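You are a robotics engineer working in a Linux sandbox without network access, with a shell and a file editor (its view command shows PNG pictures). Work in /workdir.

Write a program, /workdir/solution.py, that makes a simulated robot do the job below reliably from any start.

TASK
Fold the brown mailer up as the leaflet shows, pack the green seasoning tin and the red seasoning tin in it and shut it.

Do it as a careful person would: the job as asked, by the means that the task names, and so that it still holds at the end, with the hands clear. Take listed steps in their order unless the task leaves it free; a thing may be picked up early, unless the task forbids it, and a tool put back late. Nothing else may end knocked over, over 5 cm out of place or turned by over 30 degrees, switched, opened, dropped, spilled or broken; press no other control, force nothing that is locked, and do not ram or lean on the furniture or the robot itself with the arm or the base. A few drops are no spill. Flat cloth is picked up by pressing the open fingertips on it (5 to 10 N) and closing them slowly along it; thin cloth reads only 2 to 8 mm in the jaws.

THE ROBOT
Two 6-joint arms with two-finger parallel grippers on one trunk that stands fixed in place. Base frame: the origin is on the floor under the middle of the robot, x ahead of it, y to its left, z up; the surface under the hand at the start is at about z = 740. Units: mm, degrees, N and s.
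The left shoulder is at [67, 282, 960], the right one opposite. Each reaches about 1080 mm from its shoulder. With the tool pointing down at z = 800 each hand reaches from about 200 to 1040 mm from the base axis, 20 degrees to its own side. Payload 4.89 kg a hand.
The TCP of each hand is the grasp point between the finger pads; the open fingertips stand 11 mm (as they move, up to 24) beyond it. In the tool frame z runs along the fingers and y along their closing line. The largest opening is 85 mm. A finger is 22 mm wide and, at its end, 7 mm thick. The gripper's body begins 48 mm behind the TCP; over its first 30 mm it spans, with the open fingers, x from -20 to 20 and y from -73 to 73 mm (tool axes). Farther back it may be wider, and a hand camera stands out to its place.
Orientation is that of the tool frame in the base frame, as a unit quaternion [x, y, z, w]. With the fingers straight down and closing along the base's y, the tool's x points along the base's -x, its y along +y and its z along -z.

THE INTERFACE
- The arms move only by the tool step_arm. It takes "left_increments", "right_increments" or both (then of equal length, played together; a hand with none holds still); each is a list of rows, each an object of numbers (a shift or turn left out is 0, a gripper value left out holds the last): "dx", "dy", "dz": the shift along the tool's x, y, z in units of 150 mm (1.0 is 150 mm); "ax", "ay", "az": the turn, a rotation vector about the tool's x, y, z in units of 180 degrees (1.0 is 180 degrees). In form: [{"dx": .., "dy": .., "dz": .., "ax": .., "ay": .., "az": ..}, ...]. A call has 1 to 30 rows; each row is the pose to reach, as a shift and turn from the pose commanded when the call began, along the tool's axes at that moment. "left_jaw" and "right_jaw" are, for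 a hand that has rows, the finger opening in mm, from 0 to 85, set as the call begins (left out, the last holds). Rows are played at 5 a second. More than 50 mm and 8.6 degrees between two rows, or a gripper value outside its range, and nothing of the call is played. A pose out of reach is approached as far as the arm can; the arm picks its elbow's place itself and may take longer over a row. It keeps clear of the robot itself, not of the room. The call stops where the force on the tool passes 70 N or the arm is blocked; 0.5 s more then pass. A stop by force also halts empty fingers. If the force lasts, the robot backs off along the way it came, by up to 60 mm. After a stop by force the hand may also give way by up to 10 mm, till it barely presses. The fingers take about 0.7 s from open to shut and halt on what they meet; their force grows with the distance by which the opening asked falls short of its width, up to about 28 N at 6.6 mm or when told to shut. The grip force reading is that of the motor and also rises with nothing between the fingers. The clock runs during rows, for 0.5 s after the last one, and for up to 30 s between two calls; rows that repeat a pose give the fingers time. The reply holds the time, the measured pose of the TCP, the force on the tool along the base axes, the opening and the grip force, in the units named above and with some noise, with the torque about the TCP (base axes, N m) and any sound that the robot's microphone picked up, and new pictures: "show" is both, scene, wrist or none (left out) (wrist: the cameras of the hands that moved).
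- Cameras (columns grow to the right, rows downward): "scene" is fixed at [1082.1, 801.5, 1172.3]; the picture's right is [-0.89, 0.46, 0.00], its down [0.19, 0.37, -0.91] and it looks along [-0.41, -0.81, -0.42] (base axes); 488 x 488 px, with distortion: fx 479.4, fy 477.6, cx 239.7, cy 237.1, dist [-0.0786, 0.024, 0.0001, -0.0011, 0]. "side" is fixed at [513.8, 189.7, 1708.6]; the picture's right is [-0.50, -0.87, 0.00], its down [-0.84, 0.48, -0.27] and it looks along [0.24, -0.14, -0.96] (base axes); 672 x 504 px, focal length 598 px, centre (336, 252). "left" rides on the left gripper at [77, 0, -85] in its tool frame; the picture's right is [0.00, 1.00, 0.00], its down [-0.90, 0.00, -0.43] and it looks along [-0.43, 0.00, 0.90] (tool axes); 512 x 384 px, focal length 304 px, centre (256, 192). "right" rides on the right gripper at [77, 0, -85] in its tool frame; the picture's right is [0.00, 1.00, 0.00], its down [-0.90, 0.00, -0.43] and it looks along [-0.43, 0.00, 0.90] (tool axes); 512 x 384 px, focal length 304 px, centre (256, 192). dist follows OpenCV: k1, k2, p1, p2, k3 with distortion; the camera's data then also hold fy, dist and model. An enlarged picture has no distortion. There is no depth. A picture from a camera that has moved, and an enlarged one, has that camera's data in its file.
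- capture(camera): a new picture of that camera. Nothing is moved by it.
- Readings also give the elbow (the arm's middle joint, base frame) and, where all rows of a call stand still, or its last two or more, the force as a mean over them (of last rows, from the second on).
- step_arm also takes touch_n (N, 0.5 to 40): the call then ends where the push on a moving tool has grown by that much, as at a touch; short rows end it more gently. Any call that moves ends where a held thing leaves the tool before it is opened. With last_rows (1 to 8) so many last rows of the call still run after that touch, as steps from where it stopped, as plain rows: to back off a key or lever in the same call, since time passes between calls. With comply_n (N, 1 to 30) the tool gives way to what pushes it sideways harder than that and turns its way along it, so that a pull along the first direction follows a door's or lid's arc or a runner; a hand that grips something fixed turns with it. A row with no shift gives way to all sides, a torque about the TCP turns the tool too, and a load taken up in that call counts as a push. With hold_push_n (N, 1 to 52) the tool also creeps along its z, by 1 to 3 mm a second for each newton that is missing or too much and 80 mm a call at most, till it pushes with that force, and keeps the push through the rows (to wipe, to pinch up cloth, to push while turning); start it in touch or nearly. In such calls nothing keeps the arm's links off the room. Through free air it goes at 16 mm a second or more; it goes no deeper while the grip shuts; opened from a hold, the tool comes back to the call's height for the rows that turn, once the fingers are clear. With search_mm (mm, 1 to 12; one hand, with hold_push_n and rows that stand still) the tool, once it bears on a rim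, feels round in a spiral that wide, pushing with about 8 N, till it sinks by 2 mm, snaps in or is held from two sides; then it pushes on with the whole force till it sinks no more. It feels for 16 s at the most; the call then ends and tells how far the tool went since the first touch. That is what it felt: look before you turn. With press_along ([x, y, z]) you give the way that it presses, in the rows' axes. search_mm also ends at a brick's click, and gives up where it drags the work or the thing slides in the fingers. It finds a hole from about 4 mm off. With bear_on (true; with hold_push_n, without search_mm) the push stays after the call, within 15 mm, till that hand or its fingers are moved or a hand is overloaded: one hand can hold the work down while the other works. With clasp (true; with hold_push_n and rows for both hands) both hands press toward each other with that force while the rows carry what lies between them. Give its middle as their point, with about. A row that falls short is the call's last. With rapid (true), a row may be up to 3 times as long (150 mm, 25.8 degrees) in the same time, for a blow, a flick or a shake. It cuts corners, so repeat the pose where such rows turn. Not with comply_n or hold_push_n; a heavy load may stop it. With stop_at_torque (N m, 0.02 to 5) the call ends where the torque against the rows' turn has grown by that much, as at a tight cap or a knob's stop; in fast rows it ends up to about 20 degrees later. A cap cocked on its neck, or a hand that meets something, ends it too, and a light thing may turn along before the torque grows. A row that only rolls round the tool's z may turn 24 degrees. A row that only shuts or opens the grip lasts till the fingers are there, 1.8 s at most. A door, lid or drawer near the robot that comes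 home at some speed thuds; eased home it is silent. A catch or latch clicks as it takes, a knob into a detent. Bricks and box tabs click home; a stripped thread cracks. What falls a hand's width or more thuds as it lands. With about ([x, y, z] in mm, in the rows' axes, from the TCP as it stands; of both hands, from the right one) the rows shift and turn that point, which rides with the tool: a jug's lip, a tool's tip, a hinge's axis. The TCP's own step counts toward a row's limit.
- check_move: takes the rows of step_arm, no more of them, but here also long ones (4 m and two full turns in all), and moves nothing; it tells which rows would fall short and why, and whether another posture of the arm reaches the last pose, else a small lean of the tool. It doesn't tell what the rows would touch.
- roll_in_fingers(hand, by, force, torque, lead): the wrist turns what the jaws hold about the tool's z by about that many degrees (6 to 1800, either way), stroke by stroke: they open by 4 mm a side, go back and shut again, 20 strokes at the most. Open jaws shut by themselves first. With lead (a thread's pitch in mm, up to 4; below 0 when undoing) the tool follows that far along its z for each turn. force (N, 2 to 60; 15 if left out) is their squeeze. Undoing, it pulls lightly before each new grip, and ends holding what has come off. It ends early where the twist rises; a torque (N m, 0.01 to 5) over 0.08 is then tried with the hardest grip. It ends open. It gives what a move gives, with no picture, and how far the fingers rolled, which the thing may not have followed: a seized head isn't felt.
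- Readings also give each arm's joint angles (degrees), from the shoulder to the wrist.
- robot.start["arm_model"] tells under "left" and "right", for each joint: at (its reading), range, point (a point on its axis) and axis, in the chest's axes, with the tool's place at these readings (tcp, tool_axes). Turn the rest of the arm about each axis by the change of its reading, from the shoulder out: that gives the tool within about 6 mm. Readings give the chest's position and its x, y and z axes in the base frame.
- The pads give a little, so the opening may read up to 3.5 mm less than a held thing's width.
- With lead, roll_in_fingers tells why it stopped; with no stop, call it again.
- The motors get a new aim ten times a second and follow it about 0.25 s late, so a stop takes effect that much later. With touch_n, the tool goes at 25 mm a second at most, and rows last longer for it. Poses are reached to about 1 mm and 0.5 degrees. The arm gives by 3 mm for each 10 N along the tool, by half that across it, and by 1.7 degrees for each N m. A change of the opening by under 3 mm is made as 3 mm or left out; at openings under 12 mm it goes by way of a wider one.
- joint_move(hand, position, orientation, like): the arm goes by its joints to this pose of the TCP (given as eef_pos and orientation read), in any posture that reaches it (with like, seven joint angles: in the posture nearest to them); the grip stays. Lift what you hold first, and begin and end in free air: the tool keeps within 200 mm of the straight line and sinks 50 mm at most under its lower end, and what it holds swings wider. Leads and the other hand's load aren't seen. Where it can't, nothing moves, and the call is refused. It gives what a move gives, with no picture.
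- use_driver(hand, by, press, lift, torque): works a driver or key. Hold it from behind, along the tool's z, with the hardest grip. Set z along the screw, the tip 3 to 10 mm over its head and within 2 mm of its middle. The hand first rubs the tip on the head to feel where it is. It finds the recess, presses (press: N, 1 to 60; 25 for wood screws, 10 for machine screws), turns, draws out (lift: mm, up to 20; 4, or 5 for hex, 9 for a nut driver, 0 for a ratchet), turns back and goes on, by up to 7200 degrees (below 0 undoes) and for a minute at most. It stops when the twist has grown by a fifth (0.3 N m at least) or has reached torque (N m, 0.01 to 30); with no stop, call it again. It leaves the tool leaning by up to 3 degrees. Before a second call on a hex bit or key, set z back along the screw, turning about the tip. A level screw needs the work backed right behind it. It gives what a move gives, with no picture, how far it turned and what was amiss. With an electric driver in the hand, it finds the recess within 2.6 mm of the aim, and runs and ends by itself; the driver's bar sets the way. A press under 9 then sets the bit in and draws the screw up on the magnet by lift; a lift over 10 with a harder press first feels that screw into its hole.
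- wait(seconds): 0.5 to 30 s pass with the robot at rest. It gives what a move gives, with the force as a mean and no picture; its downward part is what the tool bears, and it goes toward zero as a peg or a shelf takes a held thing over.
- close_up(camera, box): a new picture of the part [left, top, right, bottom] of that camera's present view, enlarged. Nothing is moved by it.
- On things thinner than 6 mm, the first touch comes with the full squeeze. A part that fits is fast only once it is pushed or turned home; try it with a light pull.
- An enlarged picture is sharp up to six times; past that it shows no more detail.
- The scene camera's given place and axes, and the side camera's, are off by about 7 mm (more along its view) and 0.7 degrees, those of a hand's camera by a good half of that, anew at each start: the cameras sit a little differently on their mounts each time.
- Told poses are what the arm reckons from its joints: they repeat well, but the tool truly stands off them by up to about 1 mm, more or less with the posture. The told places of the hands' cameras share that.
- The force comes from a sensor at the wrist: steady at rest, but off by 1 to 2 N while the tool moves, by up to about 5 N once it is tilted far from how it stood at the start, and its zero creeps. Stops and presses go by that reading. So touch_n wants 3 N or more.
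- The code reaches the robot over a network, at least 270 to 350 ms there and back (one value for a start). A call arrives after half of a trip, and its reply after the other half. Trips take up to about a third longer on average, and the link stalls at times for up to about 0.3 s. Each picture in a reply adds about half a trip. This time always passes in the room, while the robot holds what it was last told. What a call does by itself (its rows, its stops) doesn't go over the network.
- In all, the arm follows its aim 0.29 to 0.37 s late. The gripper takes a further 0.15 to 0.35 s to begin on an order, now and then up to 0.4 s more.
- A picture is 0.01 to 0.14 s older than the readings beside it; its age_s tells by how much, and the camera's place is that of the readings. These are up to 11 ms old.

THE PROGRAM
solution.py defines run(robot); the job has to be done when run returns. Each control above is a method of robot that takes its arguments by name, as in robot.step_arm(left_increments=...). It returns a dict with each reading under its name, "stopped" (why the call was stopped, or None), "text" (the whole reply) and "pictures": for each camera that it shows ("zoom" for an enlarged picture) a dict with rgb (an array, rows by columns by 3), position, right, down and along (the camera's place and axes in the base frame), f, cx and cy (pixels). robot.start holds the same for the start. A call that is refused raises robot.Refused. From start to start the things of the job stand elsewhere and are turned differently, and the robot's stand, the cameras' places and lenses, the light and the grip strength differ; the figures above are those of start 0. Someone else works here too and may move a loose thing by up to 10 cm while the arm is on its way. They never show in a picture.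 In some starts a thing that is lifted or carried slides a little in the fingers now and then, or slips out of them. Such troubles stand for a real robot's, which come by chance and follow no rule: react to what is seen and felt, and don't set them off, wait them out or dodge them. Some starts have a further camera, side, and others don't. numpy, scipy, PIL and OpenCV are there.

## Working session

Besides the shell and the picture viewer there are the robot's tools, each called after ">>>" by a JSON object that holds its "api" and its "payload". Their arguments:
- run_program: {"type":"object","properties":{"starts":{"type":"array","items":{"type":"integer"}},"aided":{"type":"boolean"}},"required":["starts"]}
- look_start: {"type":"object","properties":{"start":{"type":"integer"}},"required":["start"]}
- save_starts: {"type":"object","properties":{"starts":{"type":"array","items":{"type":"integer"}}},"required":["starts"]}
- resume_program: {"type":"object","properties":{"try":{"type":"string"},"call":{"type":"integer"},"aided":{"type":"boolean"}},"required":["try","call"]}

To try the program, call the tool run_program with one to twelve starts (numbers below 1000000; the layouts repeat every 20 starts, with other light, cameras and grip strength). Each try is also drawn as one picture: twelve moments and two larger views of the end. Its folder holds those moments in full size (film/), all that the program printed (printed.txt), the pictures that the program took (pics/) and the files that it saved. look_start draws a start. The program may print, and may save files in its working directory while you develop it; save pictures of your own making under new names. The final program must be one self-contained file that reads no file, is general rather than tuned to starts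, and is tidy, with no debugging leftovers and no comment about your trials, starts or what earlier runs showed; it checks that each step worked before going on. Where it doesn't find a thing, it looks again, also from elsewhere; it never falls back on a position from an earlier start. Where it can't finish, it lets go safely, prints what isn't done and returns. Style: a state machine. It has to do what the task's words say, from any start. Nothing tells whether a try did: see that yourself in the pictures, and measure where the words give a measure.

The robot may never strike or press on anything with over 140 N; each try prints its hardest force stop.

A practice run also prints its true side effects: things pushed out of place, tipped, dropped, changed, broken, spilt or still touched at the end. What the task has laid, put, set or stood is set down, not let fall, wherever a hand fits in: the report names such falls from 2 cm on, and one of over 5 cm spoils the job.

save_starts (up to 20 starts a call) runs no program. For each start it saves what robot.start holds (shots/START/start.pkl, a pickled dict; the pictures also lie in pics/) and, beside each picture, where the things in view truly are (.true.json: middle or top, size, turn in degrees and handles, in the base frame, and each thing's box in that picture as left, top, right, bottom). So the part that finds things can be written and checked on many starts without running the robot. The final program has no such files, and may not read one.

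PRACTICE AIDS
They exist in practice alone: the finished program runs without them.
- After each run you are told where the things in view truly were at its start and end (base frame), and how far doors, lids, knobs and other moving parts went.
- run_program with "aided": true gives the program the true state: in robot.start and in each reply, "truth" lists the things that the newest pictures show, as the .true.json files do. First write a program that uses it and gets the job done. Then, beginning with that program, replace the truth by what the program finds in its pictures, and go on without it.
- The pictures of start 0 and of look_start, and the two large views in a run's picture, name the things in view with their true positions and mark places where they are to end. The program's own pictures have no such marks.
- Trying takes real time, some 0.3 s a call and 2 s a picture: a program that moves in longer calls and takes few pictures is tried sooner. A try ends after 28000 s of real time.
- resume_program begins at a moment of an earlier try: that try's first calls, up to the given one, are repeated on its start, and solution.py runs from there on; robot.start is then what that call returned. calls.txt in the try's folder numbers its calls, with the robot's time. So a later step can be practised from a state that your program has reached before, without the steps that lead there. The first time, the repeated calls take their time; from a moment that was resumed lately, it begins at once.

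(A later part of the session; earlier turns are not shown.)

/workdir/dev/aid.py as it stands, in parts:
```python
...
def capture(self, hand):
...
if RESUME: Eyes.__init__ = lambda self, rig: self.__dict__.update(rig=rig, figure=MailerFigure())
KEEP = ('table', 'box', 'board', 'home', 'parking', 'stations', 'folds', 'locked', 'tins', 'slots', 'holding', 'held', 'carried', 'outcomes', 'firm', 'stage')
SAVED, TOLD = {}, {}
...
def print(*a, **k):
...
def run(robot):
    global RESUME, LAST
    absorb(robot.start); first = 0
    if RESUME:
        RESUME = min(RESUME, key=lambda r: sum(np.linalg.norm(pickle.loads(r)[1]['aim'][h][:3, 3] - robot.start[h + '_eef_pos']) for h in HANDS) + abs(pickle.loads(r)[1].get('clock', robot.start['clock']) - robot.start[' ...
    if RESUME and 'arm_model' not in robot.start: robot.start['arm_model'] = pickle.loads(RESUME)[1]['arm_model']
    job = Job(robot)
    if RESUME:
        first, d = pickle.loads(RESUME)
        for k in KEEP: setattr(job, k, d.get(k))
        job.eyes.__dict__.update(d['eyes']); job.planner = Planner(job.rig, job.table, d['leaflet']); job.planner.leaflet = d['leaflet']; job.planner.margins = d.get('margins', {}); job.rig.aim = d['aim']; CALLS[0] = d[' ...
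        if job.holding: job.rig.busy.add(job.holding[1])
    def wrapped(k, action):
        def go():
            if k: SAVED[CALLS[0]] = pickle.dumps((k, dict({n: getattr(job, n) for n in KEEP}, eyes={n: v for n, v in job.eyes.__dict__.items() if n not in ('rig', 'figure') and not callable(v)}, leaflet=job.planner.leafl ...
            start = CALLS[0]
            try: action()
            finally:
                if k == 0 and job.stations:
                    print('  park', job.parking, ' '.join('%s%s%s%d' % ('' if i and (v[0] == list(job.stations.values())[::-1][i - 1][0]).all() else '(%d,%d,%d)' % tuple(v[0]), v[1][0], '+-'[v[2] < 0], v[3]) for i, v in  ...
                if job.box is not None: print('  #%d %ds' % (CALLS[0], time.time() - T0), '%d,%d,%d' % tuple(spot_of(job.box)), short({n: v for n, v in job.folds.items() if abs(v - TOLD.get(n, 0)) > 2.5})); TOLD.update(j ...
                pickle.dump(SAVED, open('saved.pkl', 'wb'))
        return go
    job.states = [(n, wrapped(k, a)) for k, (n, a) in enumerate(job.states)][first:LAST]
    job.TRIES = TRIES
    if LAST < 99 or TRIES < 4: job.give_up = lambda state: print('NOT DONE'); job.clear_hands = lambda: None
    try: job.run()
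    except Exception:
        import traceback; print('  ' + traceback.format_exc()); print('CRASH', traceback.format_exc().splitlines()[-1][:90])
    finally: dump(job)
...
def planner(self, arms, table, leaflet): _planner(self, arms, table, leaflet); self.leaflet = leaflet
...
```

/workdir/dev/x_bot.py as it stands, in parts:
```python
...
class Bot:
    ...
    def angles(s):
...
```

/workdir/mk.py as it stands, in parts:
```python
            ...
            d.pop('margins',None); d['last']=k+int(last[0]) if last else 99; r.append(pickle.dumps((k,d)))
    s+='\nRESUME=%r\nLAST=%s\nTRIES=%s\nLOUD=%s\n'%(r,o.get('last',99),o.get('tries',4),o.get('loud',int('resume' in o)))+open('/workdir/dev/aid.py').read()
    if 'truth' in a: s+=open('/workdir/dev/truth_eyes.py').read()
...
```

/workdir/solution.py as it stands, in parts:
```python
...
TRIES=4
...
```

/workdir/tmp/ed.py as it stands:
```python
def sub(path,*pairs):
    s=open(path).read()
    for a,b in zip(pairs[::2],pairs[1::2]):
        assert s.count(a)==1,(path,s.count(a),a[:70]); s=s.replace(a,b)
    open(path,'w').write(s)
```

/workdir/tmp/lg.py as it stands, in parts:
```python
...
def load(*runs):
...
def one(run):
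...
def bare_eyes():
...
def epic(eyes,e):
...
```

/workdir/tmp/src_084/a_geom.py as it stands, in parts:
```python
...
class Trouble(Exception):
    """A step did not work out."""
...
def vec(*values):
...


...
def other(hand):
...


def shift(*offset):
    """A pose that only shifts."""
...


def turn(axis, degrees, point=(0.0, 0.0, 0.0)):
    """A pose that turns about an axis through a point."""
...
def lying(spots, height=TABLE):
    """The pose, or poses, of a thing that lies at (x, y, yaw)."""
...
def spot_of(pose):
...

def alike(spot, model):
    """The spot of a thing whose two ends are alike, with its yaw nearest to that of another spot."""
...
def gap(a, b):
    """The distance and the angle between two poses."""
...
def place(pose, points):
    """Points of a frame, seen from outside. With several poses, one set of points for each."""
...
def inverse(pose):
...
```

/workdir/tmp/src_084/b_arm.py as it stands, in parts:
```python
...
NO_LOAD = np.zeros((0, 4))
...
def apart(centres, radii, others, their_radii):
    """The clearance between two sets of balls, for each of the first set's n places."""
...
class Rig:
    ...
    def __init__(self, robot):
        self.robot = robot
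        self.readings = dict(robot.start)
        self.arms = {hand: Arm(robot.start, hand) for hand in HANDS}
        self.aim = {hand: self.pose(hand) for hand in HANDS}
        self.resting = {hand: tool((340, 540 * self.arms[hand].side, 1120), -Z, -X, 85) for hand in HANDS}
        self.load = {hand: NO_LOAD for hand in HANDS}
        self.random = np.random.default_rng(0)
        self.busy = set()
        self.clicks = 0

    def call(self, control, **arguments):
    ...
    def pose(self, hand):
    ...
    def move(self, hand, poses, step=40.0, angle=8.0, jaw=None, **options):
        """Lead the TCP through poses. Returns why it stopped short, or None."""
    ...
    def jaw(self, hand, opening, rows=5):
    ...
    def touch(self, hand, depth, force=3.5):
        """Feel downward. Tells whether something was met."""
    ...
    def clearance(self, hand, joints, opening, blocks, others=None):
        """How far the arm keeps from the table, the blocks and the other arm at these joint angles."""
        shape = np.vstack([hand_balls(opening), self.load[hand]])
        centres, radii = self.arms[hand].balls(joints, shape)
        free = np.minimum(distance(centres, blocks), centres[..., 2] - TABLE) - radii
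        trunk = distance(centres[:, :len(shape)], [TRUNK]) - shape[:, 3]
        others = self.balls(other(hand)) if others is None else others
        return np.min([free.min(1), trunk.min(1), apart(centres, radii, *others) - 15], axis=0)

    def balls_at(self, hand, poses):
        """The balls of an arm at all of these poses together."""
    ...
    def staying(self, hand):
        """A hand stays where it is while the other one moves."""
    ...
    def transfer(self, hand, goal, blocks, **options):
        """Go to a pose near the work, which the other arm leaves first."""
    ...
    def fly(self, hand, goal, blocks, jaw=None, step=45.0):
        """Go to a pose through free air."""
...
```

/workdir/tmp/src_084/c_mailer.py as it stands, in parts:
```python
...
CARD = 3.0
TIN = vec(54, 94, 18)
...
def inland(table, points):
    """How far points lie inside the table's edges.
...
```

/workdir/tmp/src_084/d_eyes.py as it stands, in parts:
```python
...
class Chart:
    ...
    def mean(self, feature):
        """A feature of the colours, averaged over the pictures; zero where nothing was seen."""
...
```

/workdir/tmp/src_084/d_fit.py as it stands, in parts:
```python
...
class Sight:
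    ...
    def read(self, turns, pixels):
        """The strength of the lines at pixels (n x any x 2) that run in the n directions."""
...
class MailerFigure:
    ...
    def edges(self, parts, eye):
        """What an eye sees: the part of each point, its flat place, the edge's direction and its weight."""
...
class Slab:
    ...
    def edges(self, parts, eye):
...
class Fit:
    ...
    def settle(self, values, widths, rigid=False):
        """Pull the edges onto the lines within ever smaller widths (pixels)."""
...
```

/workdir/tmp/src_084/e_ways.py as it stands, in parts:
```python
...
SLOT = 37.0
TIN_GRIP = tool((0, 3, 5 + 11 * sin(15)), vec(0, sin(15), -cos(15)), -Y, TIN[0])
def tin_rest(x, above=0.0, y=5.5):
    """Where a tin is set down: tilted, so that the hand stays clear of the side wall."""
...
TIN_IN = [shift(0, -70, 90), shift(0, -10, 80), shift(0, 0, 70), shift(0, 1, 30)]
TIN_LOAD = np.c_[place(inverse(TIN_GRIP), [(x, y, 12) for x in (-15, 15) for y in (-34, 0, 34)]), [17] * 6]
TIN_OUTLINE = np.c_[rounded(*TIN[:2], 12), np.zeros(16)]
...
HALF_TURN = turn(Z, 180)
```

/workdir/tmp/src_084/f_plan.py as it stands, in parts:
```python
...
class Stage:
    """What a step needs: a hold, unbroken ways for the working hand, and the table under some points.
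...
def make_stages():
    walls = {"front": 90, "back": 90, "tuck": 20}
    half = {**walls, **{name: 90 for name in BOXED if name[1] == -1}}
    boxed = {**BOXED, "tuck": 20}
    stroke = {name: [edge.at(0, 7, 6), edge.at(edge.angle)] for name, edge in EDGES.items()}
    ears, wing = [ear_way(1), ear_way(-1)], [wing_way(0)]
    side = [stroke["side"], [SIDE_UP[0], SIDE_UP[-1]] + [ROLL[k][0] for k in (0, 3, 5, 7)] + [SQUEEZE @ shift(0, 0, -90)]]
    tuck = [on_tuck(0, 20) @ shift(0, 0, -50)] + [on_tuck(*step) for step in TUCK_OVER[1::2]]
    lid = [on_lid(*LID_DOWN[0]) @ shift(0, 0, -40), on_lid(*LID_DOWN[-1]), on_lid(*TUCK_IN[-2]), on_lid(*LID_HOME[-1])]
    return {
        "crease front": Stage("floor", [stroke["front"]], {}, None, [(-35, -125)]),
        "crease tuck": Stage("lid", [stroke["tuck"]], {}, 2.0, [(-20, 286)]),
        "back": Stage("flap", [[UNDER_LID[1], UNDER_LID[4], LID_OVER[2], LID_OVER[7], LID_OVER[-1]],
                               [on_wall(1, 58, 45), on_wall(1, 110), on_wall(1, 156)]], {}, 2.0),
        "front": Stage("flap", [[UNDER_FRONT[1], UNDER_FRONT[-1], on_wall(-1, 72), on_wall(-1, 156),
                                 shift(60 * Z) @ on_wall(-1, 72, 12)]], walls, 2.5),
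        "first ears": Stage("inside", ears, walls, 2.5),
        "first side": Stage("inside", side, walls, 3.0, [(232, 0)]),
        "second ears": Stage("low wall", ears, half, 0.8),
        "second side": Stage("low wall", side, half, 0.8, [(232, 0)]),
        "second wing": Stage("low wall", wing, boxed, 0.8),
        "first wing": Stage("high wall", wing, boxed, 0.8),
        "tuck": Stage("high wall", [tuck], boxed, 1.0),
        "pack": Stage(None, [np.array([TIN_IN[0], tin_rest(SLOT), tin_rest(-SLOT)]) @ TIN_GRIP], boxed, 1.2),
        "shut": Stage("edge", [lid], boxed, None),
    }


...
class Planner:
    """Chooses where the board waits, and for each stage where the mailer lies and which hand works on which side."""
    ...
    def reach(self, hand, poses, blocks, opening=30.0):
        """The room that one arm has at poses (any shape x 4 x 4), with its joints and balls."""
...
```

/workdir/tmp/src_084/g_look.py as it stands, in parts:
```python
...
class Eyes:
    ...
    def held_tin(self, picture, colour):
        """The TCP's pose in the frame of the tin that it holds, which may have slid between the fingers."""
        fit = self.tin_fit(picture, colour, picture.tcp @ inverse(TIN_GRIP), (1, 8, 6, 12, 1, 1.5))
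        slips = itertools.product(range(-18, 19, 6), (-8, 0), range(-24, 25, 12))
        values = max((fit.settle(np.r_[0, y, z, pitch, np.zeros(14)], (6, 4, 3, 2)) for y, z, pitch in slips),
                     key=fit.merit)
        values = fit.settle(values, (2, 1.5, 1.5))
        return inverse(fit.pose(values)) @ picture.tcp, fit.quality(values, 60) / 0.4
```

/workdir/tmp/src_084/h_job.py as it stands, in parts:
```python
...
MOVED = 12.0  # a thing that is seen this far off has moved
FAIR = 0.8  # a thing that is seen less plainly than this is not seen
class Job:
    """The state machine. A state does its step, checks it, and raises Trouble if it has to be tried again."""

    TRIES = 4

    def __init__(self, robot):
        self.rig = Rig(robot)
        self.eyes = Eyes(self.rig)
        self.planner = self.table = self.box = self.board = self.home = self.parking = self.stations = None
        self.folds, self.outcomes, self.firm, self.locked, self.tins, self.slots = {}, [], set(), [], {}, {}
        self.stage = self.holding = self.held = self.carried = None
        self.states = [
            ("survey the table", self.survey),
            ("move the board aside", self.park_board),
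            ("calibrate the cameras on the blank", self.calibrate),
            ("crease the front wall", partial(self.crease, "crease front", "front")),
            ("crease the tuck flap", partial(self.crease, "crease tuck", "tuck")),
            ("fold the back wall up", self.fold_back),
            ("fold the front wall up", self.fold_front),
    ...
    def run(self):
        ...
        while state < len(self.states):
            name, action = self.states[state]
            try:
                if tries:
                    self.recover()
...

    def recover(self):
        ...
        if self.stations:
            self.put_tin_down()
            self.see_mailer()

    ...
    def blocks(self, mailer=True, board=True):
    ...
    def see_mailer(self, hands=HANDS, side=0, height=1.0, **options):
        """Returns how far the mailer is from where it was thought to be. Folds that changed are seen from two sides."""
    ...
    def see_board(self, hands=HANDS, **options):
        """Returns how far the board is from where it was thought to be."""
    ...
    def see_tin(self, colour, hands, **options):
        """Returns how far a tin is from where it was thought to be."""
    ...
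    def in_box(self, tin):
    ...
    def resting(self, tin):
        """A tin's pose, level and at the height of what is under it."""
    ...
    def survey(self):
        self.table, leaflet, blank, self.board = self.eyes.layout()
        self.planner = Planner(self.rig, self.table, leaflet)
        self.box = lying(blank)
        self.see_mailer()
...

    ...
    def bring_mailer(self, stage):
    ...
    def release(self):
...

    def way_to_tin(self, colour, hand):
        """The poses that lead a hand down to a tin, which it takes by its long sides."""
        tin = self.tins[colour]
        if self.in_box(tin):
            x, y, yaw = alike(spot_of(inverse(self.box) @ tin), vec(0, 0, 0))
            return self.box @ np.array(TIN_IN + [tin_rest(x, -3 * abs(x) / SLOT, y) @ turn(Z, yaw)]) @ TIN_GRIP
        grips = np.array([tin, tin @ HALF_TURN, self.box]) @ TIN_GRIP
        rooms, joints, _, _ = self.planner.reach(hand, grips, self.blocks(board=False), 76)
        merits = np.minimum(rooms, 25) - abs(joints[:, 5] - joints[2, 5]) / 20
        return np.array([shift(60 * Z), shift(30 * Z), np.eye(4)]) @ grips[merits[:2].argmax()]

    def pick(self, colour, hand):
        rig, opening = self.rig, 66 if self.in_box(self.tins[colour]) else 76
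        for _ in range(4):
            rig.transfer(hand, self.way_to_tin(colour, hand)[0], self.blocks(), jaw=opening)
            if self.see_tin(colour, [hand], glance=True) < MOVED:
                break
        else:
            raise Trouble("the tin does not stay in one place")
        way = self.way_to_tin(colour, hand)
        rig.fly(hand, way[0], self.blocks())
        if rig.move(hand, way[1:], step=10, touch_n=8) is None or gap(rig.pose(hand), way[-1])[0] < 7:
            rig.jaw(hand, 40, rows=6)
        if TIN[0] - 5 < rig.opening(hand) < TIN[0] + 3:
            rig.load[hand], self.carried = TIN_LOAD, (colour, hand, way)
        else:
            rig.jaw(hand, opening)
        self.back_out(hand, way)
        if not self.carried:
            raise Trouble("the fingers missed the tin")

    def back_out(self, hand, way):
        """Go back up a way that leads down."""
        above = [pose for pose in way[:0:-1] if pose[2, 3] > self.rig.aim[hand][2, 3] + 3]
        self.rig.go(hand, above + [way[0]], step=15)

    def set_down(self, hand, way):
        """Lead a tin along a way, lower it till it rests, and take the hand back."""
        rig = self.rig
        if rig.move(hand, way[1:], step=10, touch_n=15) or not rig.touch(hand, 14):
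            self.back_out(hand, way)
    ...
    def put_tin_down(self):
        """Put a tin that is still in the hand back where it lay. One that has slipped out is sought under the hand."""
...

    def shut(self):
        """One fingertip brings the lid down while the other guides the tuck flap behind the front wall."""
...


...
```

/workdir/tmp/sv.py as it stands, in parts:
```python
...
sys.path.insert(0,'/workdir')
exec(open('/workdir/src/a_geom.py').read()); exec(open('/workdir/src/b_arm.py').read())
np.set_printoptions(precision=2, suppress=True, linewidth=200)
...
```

```bash
cd /workdir && cat > /tmp/e.py <<'EOF'
exec(open('/workdir/tmp/ed.py').read())
sub('src/b_arm.py','''        self.busy = set()
''','''        self.busy = set()
        self.table = None
''','''        """How far the arm keeps from the table, the blocks and the other arm at these joint angles."""''',
'''        """How far the arm keeps from the table, the blocks and the other arm, and a load from the table's edges."""''',
'''        return np.min([free.min(1), trunk.min(1), apart(centres, radii, *others) - 15], axis=0)''',
'''        limits = [free.min(1), trunk.min(1), apart(centres, radii, *others) - 15]
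        if len(self.load[hand]):
            limits.append(inland(self.table, centres[:, :2].mean(1)) - 50)
        return np.min(limits, axis=0)''')
sub('src/f_plan.py','''        "pack": Stage(None, [np.array([TIN_IN[0], tin_rest(SLOT), tin_rest(-SLOT)]) @ TIN_GRIP], boxed, 1.2),''',
'''        "pack": Stage(None, [tins], boxed, 1.2, [(0, -110)]),''',
'''    return {
        "crease front"''','''    tins = np.array([TIN_IN[0], tin_rest(SLOT), tin_rest(-SLOT)]) @ TIN_GRIP
    return {
        "crease front"''')
sub('src/g_look.py','''(1, 8, 6, 12, 1, 1.5))
        slips = itertools.product(range(-18, 19, 6), (-8, 0), range(-24, 25, 12))
        values = max((fit.settle(np.r_[0, y, z, pitch, np.zeros(14)], (6, 4, 3, 2)) for y, z, pitch in slips),
                     key=fit.merit)''','''(1, 8, 6, 12, 5, 1.5))
        slips = itertools.product([0], range(-18, 19, 6), (-8, 0), range(-24, 25, 12), (-10, 0, 10))
        values = max((fit.settle(np.r_[slip, np.zeros(13)], (6, 4, 3, 2)) for slip in slips), key=fit.merit)''')
sub('src/h_job.py','''        self.planner = Planner(self.rig, self.table, leaflet)
''','''        self.rig.table, self.planner = self.table, Planner(self.rig, self.table, leaflet)
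''')
EOF
python3 /tmp/e.py; cat > /tmp/a.py <<'EOF'
exec(open('/workdir/tmp/lg.py').read())
import time
eyes=bare_eyes()
for run in ('085_start23','085_start21','085_start30','085_start45','085_start55','085_start42'):
    for e in one(run):
        if e['what']=='held_tin':
            s=e['seen'][-1]; eyes.fixes,eyes.doubt=s['fixes'],s['doubt']; t=time.time()
            g,q=eyes.held_tin(epic(eyes,e),*s['args']); D=TIN_GRIP@inverse(g)
            print(run,e['call'],np.r_[D[:3,3],Rotation.from_matrix(D[:3,:3]).as_rotvec(degrees=True)],round(q,2),round(s['result'][1],2),'%.1fs'%(time.time()-t))
EOF
OMP_NUM_THREADS=1 python3 /tmp/a.py; sed -n 121,230p src/d_fit.py
```

```text
085_start23 597 [ 1.3 -1.7 -1.5  0.1  0.3 -0.2] 2.33 2.33 1.5s
085_start23 649 [ 2.5 -3.5  2.8  0.1 -9.7 -0.1] 2.06 1.61 1.6s
085_start23 689 [  2.6  -3.1   3.5  -0.6 -10.2  -0.1] 2.12 1.58 1.6s
085_start21 533 [ 0.1  0.8 -0.9  0.4  0.  -0.1] 2.33 2.33 1.7s
085_start21 557 [ 0.   0.6 -3.4  2.1  0.   0. ] 2.14 2.14 1.7s
085_start30 521 [ 0.   0.6 -1.6 -0.   0.2  0. ] 2.31 2.31 1.6s
085_start30 548 [-0.3  0.2 -1.3  0.1 -0.1  0.1] 2.07 2.07 1.7s
085_start45 508 [-0.4  1.6 -1.8  0.1 -0.2 -0.2] 2.39 2.39 1.7s
085_start45 536 [-0.6  0.9 -2.6 -0.2 -0.2  0.1] 2.22 2.22 1.6s
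085_start55 493 [ 0.6  1.5 -1.6  0.2  0.1 -0.2] 2.28 2.28 1.7s
085_start55 521 [ 0.8 -0.8 -1.3  0.   0.2 -0.1] 2.05 2.05 1.7s
085_start42 501 [-0.5  1.7 -1.9  0.  -0.2  0. ] 2.32 2.32 1.7s
085_start42 531 [-0.3  1.  -2.   0.1 -0.2 -0.1] 2.28 2.28 1.7s
class Fit:
    """Lays a figure over the lines of some sights.

    Its values are six changes of the pose, six of each hand's camera, and the figure's joints. Each is expected
    within its spread of where it begins.
    """

    MISS = 0.25

    def __init__(self, sights, figure, pose, joints, spreads):
        self.sights, self.figure, self.base = sights, figure, pose
        self.expected, self.spreads = np.r_[np.zeros(18), joints], np.asarray(spreads, float)

    def pose(self, values):
        return self.base @ nudge(values)

    def viewer(self, sight, values):
        """The camera, seen from the thing."""
        first = 6 + 6 * HANDS.index(sight.picture.hand)
        return inverse(self.pose(values)) @ sight.picture.camera @ nudge(values[first:first + 6])

    def outline(self, sight, values, parts):
        """The visible edge points, with their pixels, the edges' normals in the picture and their weights."""
        camera = self.viewer(sight, values)
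        part, flat, tangents, weights = self.figure.edges(parts, camera[:3, 3])
        both = sight.picture.pixels(place(parts[part], np.stack([flat, flat + tangents], 1)), camera)
        run = both[:, 1] - both[:, 0]
        length = np.linalg.norm(run, axis=1) + 1e-9
        weights = weights * np.minimum(length / np.median(length), 1) if len(part) else weights
        return part, flat, both[:, 0], run[:, ::-1] * (1, -1) / length[:, None], weights

    def evidence(self, values):
        """For each part of the figure: how much of its edges is in sight, and how much of that is found."""
        parts = self.figure.parts(values[18:])
        shown, found = np.zeros((2, len(parts)))
        for sight in self.sights:
            part, _, pixels, normals, weights = self.outline(sight, values, parts)
            weights = weights * (sight.picture.sample(sight.picture.open, pixels) > 0.99)
            shown += np.bincount(part, weights, len(parts))
            found += np.bincount(part, weights * sight.read(sight.turns(normals), pixels[:, None])[:, 0], len(parts))
        return shown, found

    def quality(self, values, least):
        """The share of the visible edges that is found, of at least so many points."""
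        shown, found = self.evidence(values)
        return found.sum() / max(shown.sum(), least)

    def merit(self, values):
        shown, found = self.evidence(values)
        doubt = ((values - self.expected)[6:] / np.maximum(self.spreads[6:], 1e-6)) ** 2
        return found.sum() - self.MISS * shown.sum() - 0.3 * doubt.sum()

    def settle(self, values, widths, rigid=False):
        """Pull the edges onto the lines within ever smaller widths (pixels)."""
        free = np.flatnonzero(self.spreads[:18] if rigid else self.spreads)
        values, expected, offsets = values.copy(), np.r_[values[:6], self.expected[6:]], np.arange(-9.0, 10.0)
        for width in widths:
            parts = self.figure.parts(values[18:])
            trials = values + 0.05 * np.eye(len(values))[free]
            shapes = [self.figure.parts(trial[18:]) if index >= 18 else parts for index, trial in zip(free, trials)]
            stiffness = np.diag(self.spreads[free] ** -2.0)
            pull = stiffness @ (expected - values)[free]
            for sight in self.sights:
                part, flat, pixels, normals, weights = self.outline(sight, values, parts)
                window = np.exp(-0.5 * (offsets / width) ** 2)
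                near = sight.read(sight.turns(normals), pixels[:, None] + offsets[:, None] * normals[:, None]) ** 2 * window
                weights = weights * near.sum(1) / (near.sum(1) + 0.6) / (3 + width ** 2) / 3
                moved = [sight.picture.pixels(place(shape[part], flat[:, None])[:, 0], self.viewer(sight, trial))
                         for shape, trial in zip(shapes, trials)]
                slopes = ((np.array(moved) - pixels) * normals).sum(2) / 0.05
                stiffness += slopes * weights @ slopes.T
                pull += slopes @ (weights * (near @ offsets) / (near.sum(1) + 1e-6)) * (1 + 1.5 / width ** 2)
            values[free] += np.linalg.solve(stiffness, pull)
        return values

    def sweep(self, values, index, angles):
        """The best of some angles for one joint."""
        trials = np.tile(values, (len(angles), 1))
        trials[:, index] = angles
        return max([values, *trials], key=self.merit)

    def elsewhere(self, joints, reach, swing, count):
        """The likeliest places of the thing after it has been pushed over the table."""
        sight, parts = self.sights[0], self.figure.parts(joints)
        camera = self.viewer(sight, self.expected)
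        part, flat, tangents, weights = self.figure.edges(parts, camera[:3, 3])
        pick = slice(None, None, len(part) // 170 + 1)
        pairs, weights = place(parts[part], np.stack([flat, flat + tangents], 1))[pick], weights[pick]
        cell = 7 * np.linalg.norm(camera[:3, 3]) / sight.picture.f
        wide = (ndimage.maximum_filter(sight.lines, (1, 7, 7)) - 1.6 * self.MISS) * sight.picture.open
        steps, yaws = np.arange(-(reach // cell), reach // cell + 1) * cell, np.arange(-swing, swing + 1, 3)
        shifts = np.stack(np.meshgrid(steps, steps, [0], indexing="ij"), -1).reshape(-1, 1, 3)
        scores = []
        for yaw in yaws:
            turned = place(turn(Z, yaw), pairs)
            run = np.diff(sight.picture.pixels(turned, camera), axis=1)[:, 0]
            at = np.clip(sight.picture.pixels(turned[:, 0] + shifts, camera), 0, vec(*wide.shape[:0:-1]) - 1)
            scores.append(wide[sight.turns(run[:, ::-1] * (1, -1)), at[..., 1].astype(int), at[..., 0].astype(int)])
        scores = np.reshape(np.array(scores) @ weights, (len(yaws), len(steps), len(steps)))
        peaks = np.argwhere(scores == ndimage.maximum_filter(scores, 3))
        peaks = peaks[np.argsort(-scores[tuple(peaks.T)])[:count]]
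        return [vec(steps[a], steps[b], 0, 0, 0, yaws[yaw]) for yaw, a, b in peaks]

    def locate(self, joints, doubt):
        """Find the thing's pose for these joints. The greater the doubt, the farther off it is sought."""
        still = np.r_[np.zeros(18), joints]
        found = [self.settle(still, widths, rigid=True) for widths in ((2, 2, 1.5), (4, 3, 2, 1.5))]
        for pose in self.elsewhere(joints, 130 + 40 * doubt, min(39 * (1 + doubt), 180), 5):
            found.append(self.settle(np.r_[pose, still[6:]], (4, 3, 2, 1.5), rigid=True))
        return max(found, key=lambda values: self.merit(values) - min(np.linalg.norm(values[:6]) / 3, 4))
```

```bash
cd /workdir && cat > /tmp/e.py <<'EOF'
exec(open('/workdir/tmp/ed.py').read())
s=open('src/h_job.py').read()
a,b=s.index('    def way_to_tin('),s.index('    def shut(self)')
s=s[:a]+'''    def way_to_tin(self, colour, hand):
        """The poses that lead a hand down to a tin, which it takes by its long sides."""
        tin = self.tins[colour]
        if self.in_box(tin):
            x, y, yaw = alike(spot_of(inverse(self.box) @ tin), vec(0, 0, 0))
            return self.box @ np.array(TIN_IN + [tin_rest(x, -3 * abs(x) / SLOT, y) @ turn(Z, yaw)]) @ TIN_GRIP
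        grips = np.array([tin, tin @ HALF_TURN, self.box]) @ TIN_GRIP
        rooms, joints, _, _ = self.planner.reach(hand, grips, self.blocks(board=False), 76)
        merits = np.minimum(rooms, 25) - abs(joints[:, 5] - joints[2, 5]) / 20
        return np.array([shift(60 * Z), shift(30 * Z), np.eye(4)]) @ grips[merits[:2].argmax()]

    def pick(self, colour, hand):
        rig, opening = self.rig, 66 if self.in_box(self.tins[colour]) else 76
        for _ in range(4):
            rig.transfer(hand, self.way_to_tin(colour, hand)[0], self.blocks(), jaw=opening)
            if self.see_tin(colour, [hand], glance=True) < MOVED:
                break
        else:
            raise Trouble("the tin does not stay in one place")
        way = self.way_to_tin(colour, hand)
        self.beds.setdefault(colour, inverse(lying(self.board)) @ way[-1])
        rig.fly(hand, way[0], self.blocks())
        if rig.move(hand, way[1:], step=10, touch_n=8) is None or gap(rig.pose(hand), way[-1])[0] < 7:
            rig.jaw(hand, 40, rows=6)
        if TIN[0] - 5 < rig.opening(hand) < TIN[0] + 5:
            rig.load[hand], self.carried = TIN_LOAD, (colour, hand)
        else:
            rig.jaw(hand, opening)
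        self.back_out(hand, way)
        if not self.carried:
            raise Trouble("the fingers missed the tin")

    def back_out(self, hand, way):
        """Go back up a way that leads down."""
        above = [pose for pose in way[:0:-1] if pose[2, 3] > self.rig.aim[hand][2, 3] + 3]
        self.rig.go(hand, above + [way[0]], step=15)

    def holds_tin(self):
        """Whether the tin is still in the hand. One that has slipped out is to be sought under the hand."""
        if self.carried:
            (colour, hand), rig = self.carried, self.rig
            if not len(rig.load[hand]) or rig.opening(hand) < TIN[0] - 6:
                self.tins[colour] = self.resting(rig.pose(hand) @ inverse(TIN_GRIP))
                rig.load[hand], self.carried = NO_LOAD, None
        return self.carried is not None

    def let_tin_go(self, hand, opening):
        self.rig.load[hand], self.carried = NO_LOAD, None
        self.rig.jaw(hand, opening)

    def put_tin_back(self):
        """Lay a tin that is still in the hand where it was first taken from, where it lies flat."""
        if self.holds_tin():
            (colour, hand), rig = self.carried, self.rig
            bed = lying(self.board) @ self.beds[colour]
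            rig.transfer(hand, shift(60 * Z) @ bed, self.blocks(), step=30)
            if not rig.touch(hand, 75):
                raise Trouble("the tin does not come to rest")
            self.let_tin_go(hand, 76)
            self.tins[colour] = self.resting(bed @ inverse(TIN_GRIP))
            rig.go(hand, shift(60 * Z) @ bed, step=15)

    def put_tin_in(self, hand, way):
        """Lead the tin into the box, lower it till it rests, and take the hand out."""
        rig = self.rig
        if rig.move(hand, way[1:], step=10, touch_n=15):
            rests = self.last_try and rig.pose(hand)[2, 3] < way[-1][2, 3] + TIN[2] + 4
        else:
            rests = rig.touch(hand, 14)
        if not (self.holds_tin() and rests):
            self.back_out(hand, way)
            raise Trouble("the tin does not come to rest where it should")
        self.let_tin_go(hand, 61)
        rig.go(hand, [rig.aim[hand] @ shift(0, 0, -30), *way[-3::-1]], step=15)

    def packed(self, colour):
        """Whether a tin lies in the box and leaves room for the wings, the tuck flap and the other tin.

        A tin that lies askew there and cannot be taken up again is left at the last try.
        """
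        corners = place(inverse(self.box) @ self.tins[colour], TIN_OUTLINE)
        middle = corners[:, 0].mean()
        neat = abs(corners[:, 0]).max() < 74 and -50 < corners[:, 1].min() < -30 and abs(middle) > 24
        if self.in_box(self.tins[colour]) and (neat or self.last_try):
            self.slots[colour] = np.copysign(SLOT, middle)
        return colour in self.slots

    def pack(self, colour):
        rig, hand = self.rig, self.stations["pack"][1]
        self.bring_mailer("pack")
        self.release()
        self.see_board([hand])
        self.see_tin(colour, [hand], glance=colour not in self.tins)
        if self.packed(colour):
            return
        x = -SLOT if SLOT in self.slots.values() else SLOT
        way = np.array(TIN_IN + [tin_rest(x, 8, y=2), tin_rest(x, 6)])
        side = rig.arms[other(hand)].side * self.box[1, 0] * 2
        self.pick(colour, hand)
        for _ in range(4):
            poses = self.box @ way @ TIN_GRIP
            rig.transfer(hand, poses[0], self.blocks(), step=30)
            with rig.staying(hand):
                if self.see_mailer([other(hand)], side, coming=rig.balls_at(hand, poses)) < MOVED:
                    break
        grip, plain = self.eyes.held_tin(self.eyes.capture(hand), colour)
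        if not self.holds_tin() or plain < FAIR:
            raise Trouble("the tin is not seen in the hand")
        if gap(grip, TIN_GRIP)[0] > 10 or gap(grip, TIN_GRIP)[1] > 8:
            raise Trouble("the tin has slid in the fingers")
        self.put_tin_in(hand, self.box @ way @ grip)
        self.tins[colour] = self.box @ shift(x, 5, CARD)
        self.see_mailer([hand], height=1.6)
        self.see_tin(colour, [hand], glance=True)
        if not self.packed(colour):
            raise Trouble("the tin does not lie in its place")

'''+s[b:]
open('src/h_job.py','w').write(s)
sub('src/h_job.py','self.put_tin_down()','self.put_tin_back()',
'''    TRIES = 4
''','''    TRIES = 6
''',
'''        self.folds, self.outcomes, self.firm, self.locked, self.tins, self.slots = {}, [], set(), [], {}, {}
        self.stage = self.holding = self.held = self.carried = None
''','''        self.folds, self.outcomes, self.firm, self.locked = {}, [], set(), []
        self.tins, self.beds, self.slots = {}, {}, {}
        self.stage = self.holding = self.held = self.carried = None
        self.last_try = False
''',
'''            name, action = self.states[state]
''','''            name, action = self.states[state]
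            self.last_try = tries == self.TRIES - 1
''')
sub('dev/aid.py',"'outcomes', 'firm', 'stage')","'outcomes', 'firm', 'stage', 'beds')","setattr(job, k, d.get(k))","setattr(job, k, d.get(k, getattr(job, k)))")
sub('mk.py',"o.get('tries',4)","o.get('tries',6)")
EOF
python3 /tmp/e.py; grep -n "TRIES" dev/aid.py; grep -n "set_down\|put_tin_down\|carried" tmp/dry.py dev/*.py | head; awk 'length>120{print FILENAME":"FNR": "length}' src/*.py; (OMP_NUM_THREADS=1 nohup bash tmp/dryall.sh > tmp/dryall.out 2>&1 &)
```

```text
67:    job.TRIES = TRIES
68:    if LAST < 99 or TRIES < 4: job.give_up = lambda state: print('NOT DONE'); job.clear_hands = lambda: None
dev/aid.py:35:KEEP = ('table', 'box', 'board', 'home', 'parking', 'stations', 'folds', 'locked', 'tins', 'slots', 'holding', 'held', 'carried', 'outcomes', 'firm', 'stage', 'beds')
src/d_eyes.py:178: 126
src/d_fit.py:186: 124
src/f_plan.py:38: 122
src/f_plan.py:48: 122
src/f_plan.py:83: 124
src/f_plan.py:203: 122
src/f_plan.py:242: 121
src/h_job.py:243: 121
src/h_job.py:411: 128
src/h_job.py:420: 130
src/h_job.py:436: 123
src/h_job.py:557: 130
```

```bash
cd /workdir && cat src/c_mailer.py | sed -n 1,69p; sed -n 1,156p src/e_ways.py
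```

```text
# ---------------------------------------------------------------- the things

CARD = 3.0
TIN = vec(54, 94, 18)
LABEL = (40, 78)
BOARD = vec(120, 190, 7)
TABLE_DEPTH = 770.0


def mirrored(half):
    """A symmetric outline from its right half."""
    return half + [(-x, y) for x, y in reversed(half)]


def rounded(width, length, radius):
    """The outline of a rectangle with round corners."""
    return [(np.sign(cos(a + 45)) * (width / 2 - radius) + radius * cos(a + b),
             np.sign(sin(a + 45)) * (length / 2 - radius) + radius * sin(a + b))
            for a in (0, 90, 180, 270) for b in (0, 30, 60, 90)]


def blank_panels():
    """name: (parent, a point on the crease, the way out from it, outline), as the blank lies flat.

    The mailer's frame has x to the right, y towards the lid and its origin on the table under the floor's middle.
    Side 1 is the right one and side -1 the left one.
    """
    panels = {
        "floor": (None, (0, 0), Y, mirrored([(93.3, -54), (93.3, 54)])),
        "front": ("floor", (0, -54), -Y, mirrored([(0.1, -107), (7, -110), (10, -117), (90, -117), (90, -54)])),
        "back": ("floor", (0, 54), Y, mirrored([(90, 54), (90, 117)])),
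        "lid": ("back", (0, 117), Y, mirrored([(82.3, 117), (82.3, 221.5)])),
        "tuck": ("lid", (0, 221.5), Y, mirrored([(77, 221.5), (77, 257.5), (74.3, 267.5), (67, 274.8), (57, 277.5)])),
    }
    ear = [(90, 57), (135, 57), (139.5, 61), (139.5, 98.5), (115, 113), (90, 115)]
    inner = [(163.2, 51.3), (223.5, 48.5), (223.5, 38), (226, 37), (226, 20), (223.5, 19)]
    wing = [(82.3, 118.5), (94.3, 122), (104.3, 128.3), (114.3, 137), (124.3, 149), (135.4, 162), (135.4, 195),
            (82.3, 213.5)]
    for side in (-1, 1):
        for name, parent, crease, outline in (
                ("front ear", "front", 90, [(x, -y) for x, y in ear]),
                ("back ear", "back", 90, ear),
                ("outer", "floor", 93.3, [(93.3, 55.5), (156.3, 55.5), (156.3, -55.5), (93.3, -55.5)]),
                ("top", ("outer", side), 156.3, [(156.3, 51.3), (163.2, 51.3), (163.2, -51.3), (156.3, -51.3)]),
                ("inner", ("top", side), 163.2, inner + [(x, -y) for x, y in reversed(inner)]),
                ("wing", "lid", 82.3, wing)):
            panels[name, side] = (parent, (side * crease, 0), side * X, [(side * x, y) for x, y in outline])
    return panels


PANELS = blank_panels()


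def panel_poses(folds):
    """Where each panel has gone from its flat place, for these fold angles."""
    poses = {}
    for name, (parent, crease, out, _) in PANELS.items():
        fold = turn(np.cross(out, Z), folds.get(name, 0.0), (*crease, CARD / 2))
        poses[name] = poses[parent] @ fold if parent else np.eye(4)
    return poses


def panel_blocks(pose, folds):
    """The mailer as obstacles."""
    return [block(pose @ panel, (*np.min(PANELS[name][3], 0), 0), (*np.max(PANELS[name][3], 0), CARD))
            for name, panel in panel_poses(folds).items()]



# ---------------------------------------------------------------- the hands' ways, in the mailer's frame
# All are written for a hand that works on the right side while the other holds from the left.

def sided(poses, side):
    """Poses as they are (side 1) or mirrored to the left side (side -1)."""
    return np.diag([side, 1, 1, 1]) @ np.asarray(poses) @ np.diag([1, side, 1, 1])


def flank(point, push, opening=20.0, lean=0.0):
    """The fingers' flat side looks along `push`, with its lower edge at a point."""
    return tool(point, push * sin(lean) - Z * cos(lean), -push, opening, x=-11)


def underside(hinge, out, length, angle):
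    """A point on the lower face of a panel that is folded up by an angle."""
    return hinge + (out * cos(angle) + Z * sin(angle)) * length + (out * sin(angle) - Z * cos(angle)) * CARD / 2


def pusher(panel, spot, tilt, bearing):
    """Shut fingers that lean against a spot of a panel's outer face; the bearing runs from the right to the front."""
    normal, point = -panel[:3, 2], place(panel, spot)
    up = vec(cos(bearing) * sin(tilt), -sin(bearing) * sin(tilt), cos(tilt))
    pose = tool(point, -up, np.cross(np.cross(up, Z), -up))
    corners = [(x, side * y, z) for x in (-11, 11) for side in (-1, 1) for y, z in ((6.5, 24.2), (13, 12))]
    return shift(-normal * ((place(pose, corners) - point) @ normal).min()) @ pose


def astride(x, z, y, tilt=0.0, lean=0.0, opening=0.0, twist=90.0):
    """The leading fingertip is at (x, y, z); twisted by 90 degrees, the fingers close across the side wall."""
    pose = turn(X, lean) @ turn(Y, tilt) @ turn(Z, -twist) @ tool((0, 0, 0), -Z, X, opening)
    tip = place(pose, (-11 * cos(twist), opening / 2 * sin(twist), tip_reach(opening)))
    return shift(vec(x, y, z) - tip) @ pose


def slanted(x, y, tilt, camera):
    """Shut fingers that come down on the card from the left."""
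    return tool((x, y, CARD), vec(sin(tilt), 0, -cos(tilt)), camera * Y, y=-6.5 * camera)


class Hold:
    """How one hand keeps the mailer in place: its pose, its opening, and how it comes and goes."""

    def __init__(self, pose, opening, force, back, pinch=False):
        self.pose, self.opening, self.force, self.pinch = pose, opening, force, pinch
        self.near = pose if pinch else shift(10 * Z) @ pose
        self.entry = self.near @ shift(0, 0, -back)


# A pinched wall creeps through the fingers. The low hold ends with a fingertip on the floor; the high one, which
# leans clear of a folded wing, has to be renewed before the palm comes down on the wall.
HOLDS = {
    "floor": Hold(slanted(-45, 25, 50, 1), 0, 35, 50),
    "lid": Hold(slanted(-35, 160, 50, -1), 0, 35, 50),
    "flap": Hold(tool((-152, 0, CARD), vec(sin(55), 0, -cos(55)), Z, 70, x=-11), 70, 32, 40),
    "inside": Hold(slanted(-45, -12, 38, -1), 0, 35, 130),
    "low wall": Hold(sided(astride(80, 14, 4, lean=25, opening=20), -1), 20, 35, 85, pinch=True),
    "high wall": Hold(sided(astride(80, 33, 13, lean=36, opening=20), -1), 20, 35, 70, pinch=True),
    "edge": Hold(tool((-94.8, -5, 66), vec(sin(28), 0, -cos(28)), -X, 50, x=-3), 50, 30, 40),
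}


class Edge:
    """A free edge of the flat blank that is pushed up to start a crease."""

    def __init__(self, hinge, out, length, angle, force):
        self.hinge, self.out, self.length, self.angle, self.force = vec(*hinge, CARD / 2), out, length, angle, force

    def at(self, angle, beyond=0.0, above=0.0):
        return flank(underside(self.hinge, self.out, self.length + beyond, angle) + above * Z, -self.out)


EDGES = {"front": Edge((-35, -54), -Y, 63, 42, 16), "tuck": Edge((-20, 221.5), Y, 56, 42, 16),
         "side": Edge((160, 0), X, 63.5, 60, 12)}


def behind(angle, radius, lean):
    """Under the lid, which takes the back wall along."""
    return flank((-30, 54 + radius * cos(angle), CARD / 2 + radius * sin(angle)), -Y, lean=lean)


def on_wall(end, angle, off=0.0):
    """Against the back wall (end 1) or the front wall (end -1) at a fold angle."""
    lean = np.clip((135 - angle) * 0.75, 0, 50) if end > 0 else np.clip((115 - angle) * 0.5, 10, 25)
    return flank(underside(vec(-30, 54 * end, CARD / 2), end * Y, 50, angle) + off * end * Y, -end * Y, lean=lean)


UNDER_LID = ([flank((-30, y, z), -Y, lean=lean) for y, z, lean in
              ((286, 22, 0), (283, 10, 20), (273, 10, 20), (270, 14, 25), (265, 20, 30))]
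             + [behind(angle, 205, 30) for angle in (8, 12, 16, 20)])
LID_OVER = ([behind(angle, 200, 30) for angle in (25, 35, 45)]
            + [behind(angle, 196, np.clip(125 - angle, 0, 30)) for angle in range(55, 136, 10)])
UNDER_FRONT = [flank((-30, -y, z), Y, lean=lean) for y, z, lean in
               ((128, 20, 0), (124, 8, 15), (112, 9, 18), (107, 14, 22), (98, 22, 25), (88, 32, 25))]


def ear_way(end, wall=88.0):
    """Round an ear of the back wall (end 1) or the front wall (end -1), from bent back to well folded in."""
    if end > 0:
        steps = ((-48, 42, -45, 17), (-25, 42, -45, 17), (5, 42, -38, 17), (30, 40, -20, 17), (60, 37, 5, 19),
                 (90, 33, 30, 23), (120, 28, 50, 27), (145, 25, 68, 29), (162, 25, 72, 29))
    else:
        steps = ((-48, 30, 80, 17), (-25, 30, 80, 17), (5, 30, 70, 17), (30, 30, 50, 17), (60, 28, 25, 19),
                 (90, 25, 0, 23), (120, 23, -15, 28), (145, 22, -20, 30), (165, 22, -22, 30))
    name = ("back ear" if end > 0 else "front ear", 1)
    way = [pusher(panel_poses({"front": wall, "back": wall, name: angle})[name],
                  (126 if angle < 70 else 123, end * (54 + height), 0), tilt, bearing)
           for angle, tilt, bearing, height in steps]
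    return [shift((70, 10, 50) if end > 0 else (0, 0, 70)) @ way[0]] + way


def raised(angle):
    """Under the side flap, which goes up as a whole."""
    part = np.clip((angle - 22) / 38, 0, 1)
    return astride(86.3 + 120 * cos(angle), 120 * sin(angle) - 24, -14 * part, 18, 12 * part, 20, twist=0)


SIDE_UP = ([astride(x, 7.5, 0, 15, 0, 20, twist=0) for x in (230, 215)]
           + [raised(angle) for angle in (18, 22, 27, 33, 40, 50, 60, 70, 78)])
ROLL = [(astride(*step), step[-1]) for step in
        ((104, 96, -12, 25, 14, 20), (80, 92, -10, 30, 16, 20), (66, 90, -8, 30, 18, 60), (43, 80, -4, 30, 20, 60),
         (40, 68, 0, 22, 25, 60), (46, 52, 8, 12, 31, 50), (58, 37, 18, 3, 38, 37), (67, 27, 26, 0, 44, 28))]
SQUEEZE = astride(91, 27, 26, lean=44)
BOXED = {"front": 90, "back": 90,
         **{(name, side): 90 for name in ("front ear", "back ear", "outer", "top", "inner") for side in (-1, 1)}}
SHUT = {**BOXED, "lid": 90, "tuck": 90, ("wing", 1): 90, ("wing", -1): 90}


def wing_way(lid):
    """Round a wing of the standing lid."""
    steps = ((-25, 45, -28), (0, 45, -25), (30, 45, -8), (60, 45, 12), (90, 42, 35), (120, 40, 52), (150, 40, 62),
             (178, 40, 68))
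    way = [pusher(panel_poses({**BOXED, "lid": lid, ("wing", 1): angle})["wing", 1], (115.3, 167, 0), tilt, bearing)
           for angle, tilt, bearing in steps]
    return [shift(55, 0, 10) @ way[0]] + way


def on_tuck(lid, tuck, opening=3.0):
    """The fingers have the tuck flap between them."""
    panel = panel_poses({**BOXED, "lid": lid, "tuck": tuck})["tuck"]
    return panel @ tool((20, 243.5, CARD / 2), vec(-sin(25), -cos(25), 0), vec(cos(25), -sin(25), 0), opening)


TUCK_OVER = ((-15, 50), (-30, 80), (-40, 105), (-45, 120))


def on_lid(lid, back, lean, opening):
    """The rear fingertip is on the lid, `back` from the tuck flap's crease."""
    point = place(panel_poses({**BOXED, "lid": lid})["lid"], (20, 221.5 - back, 0))
    return tool(point - vec(0, cos(lean), sin(lean)) * opening / 2, vec(0, sin(lean), -cos(lean)), X, opening)


LID_DOWN = ((-24, 18, -20, 85), (0, 20, -15, 85), (20, 22, -15, 85), (40, 22, -15, 85))
TUCK_IN = ((40, 22, -15, 44), (44, 24, 0, 44), (46, 30, 12, 44), (48, 38, 18, 44), (55, 39, 22, 44), (61, 40, 27, 44),
           (68, 40, 29, 44), (68, 34, 18, 44))
LID_HOME = ((72, 28, 10, 44), (77, 22, 0, 44), (83, 22, 0, 44), (87, 22, 0, 44), (90, 22, 0, 44), (92, 22, 0, 44))
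```

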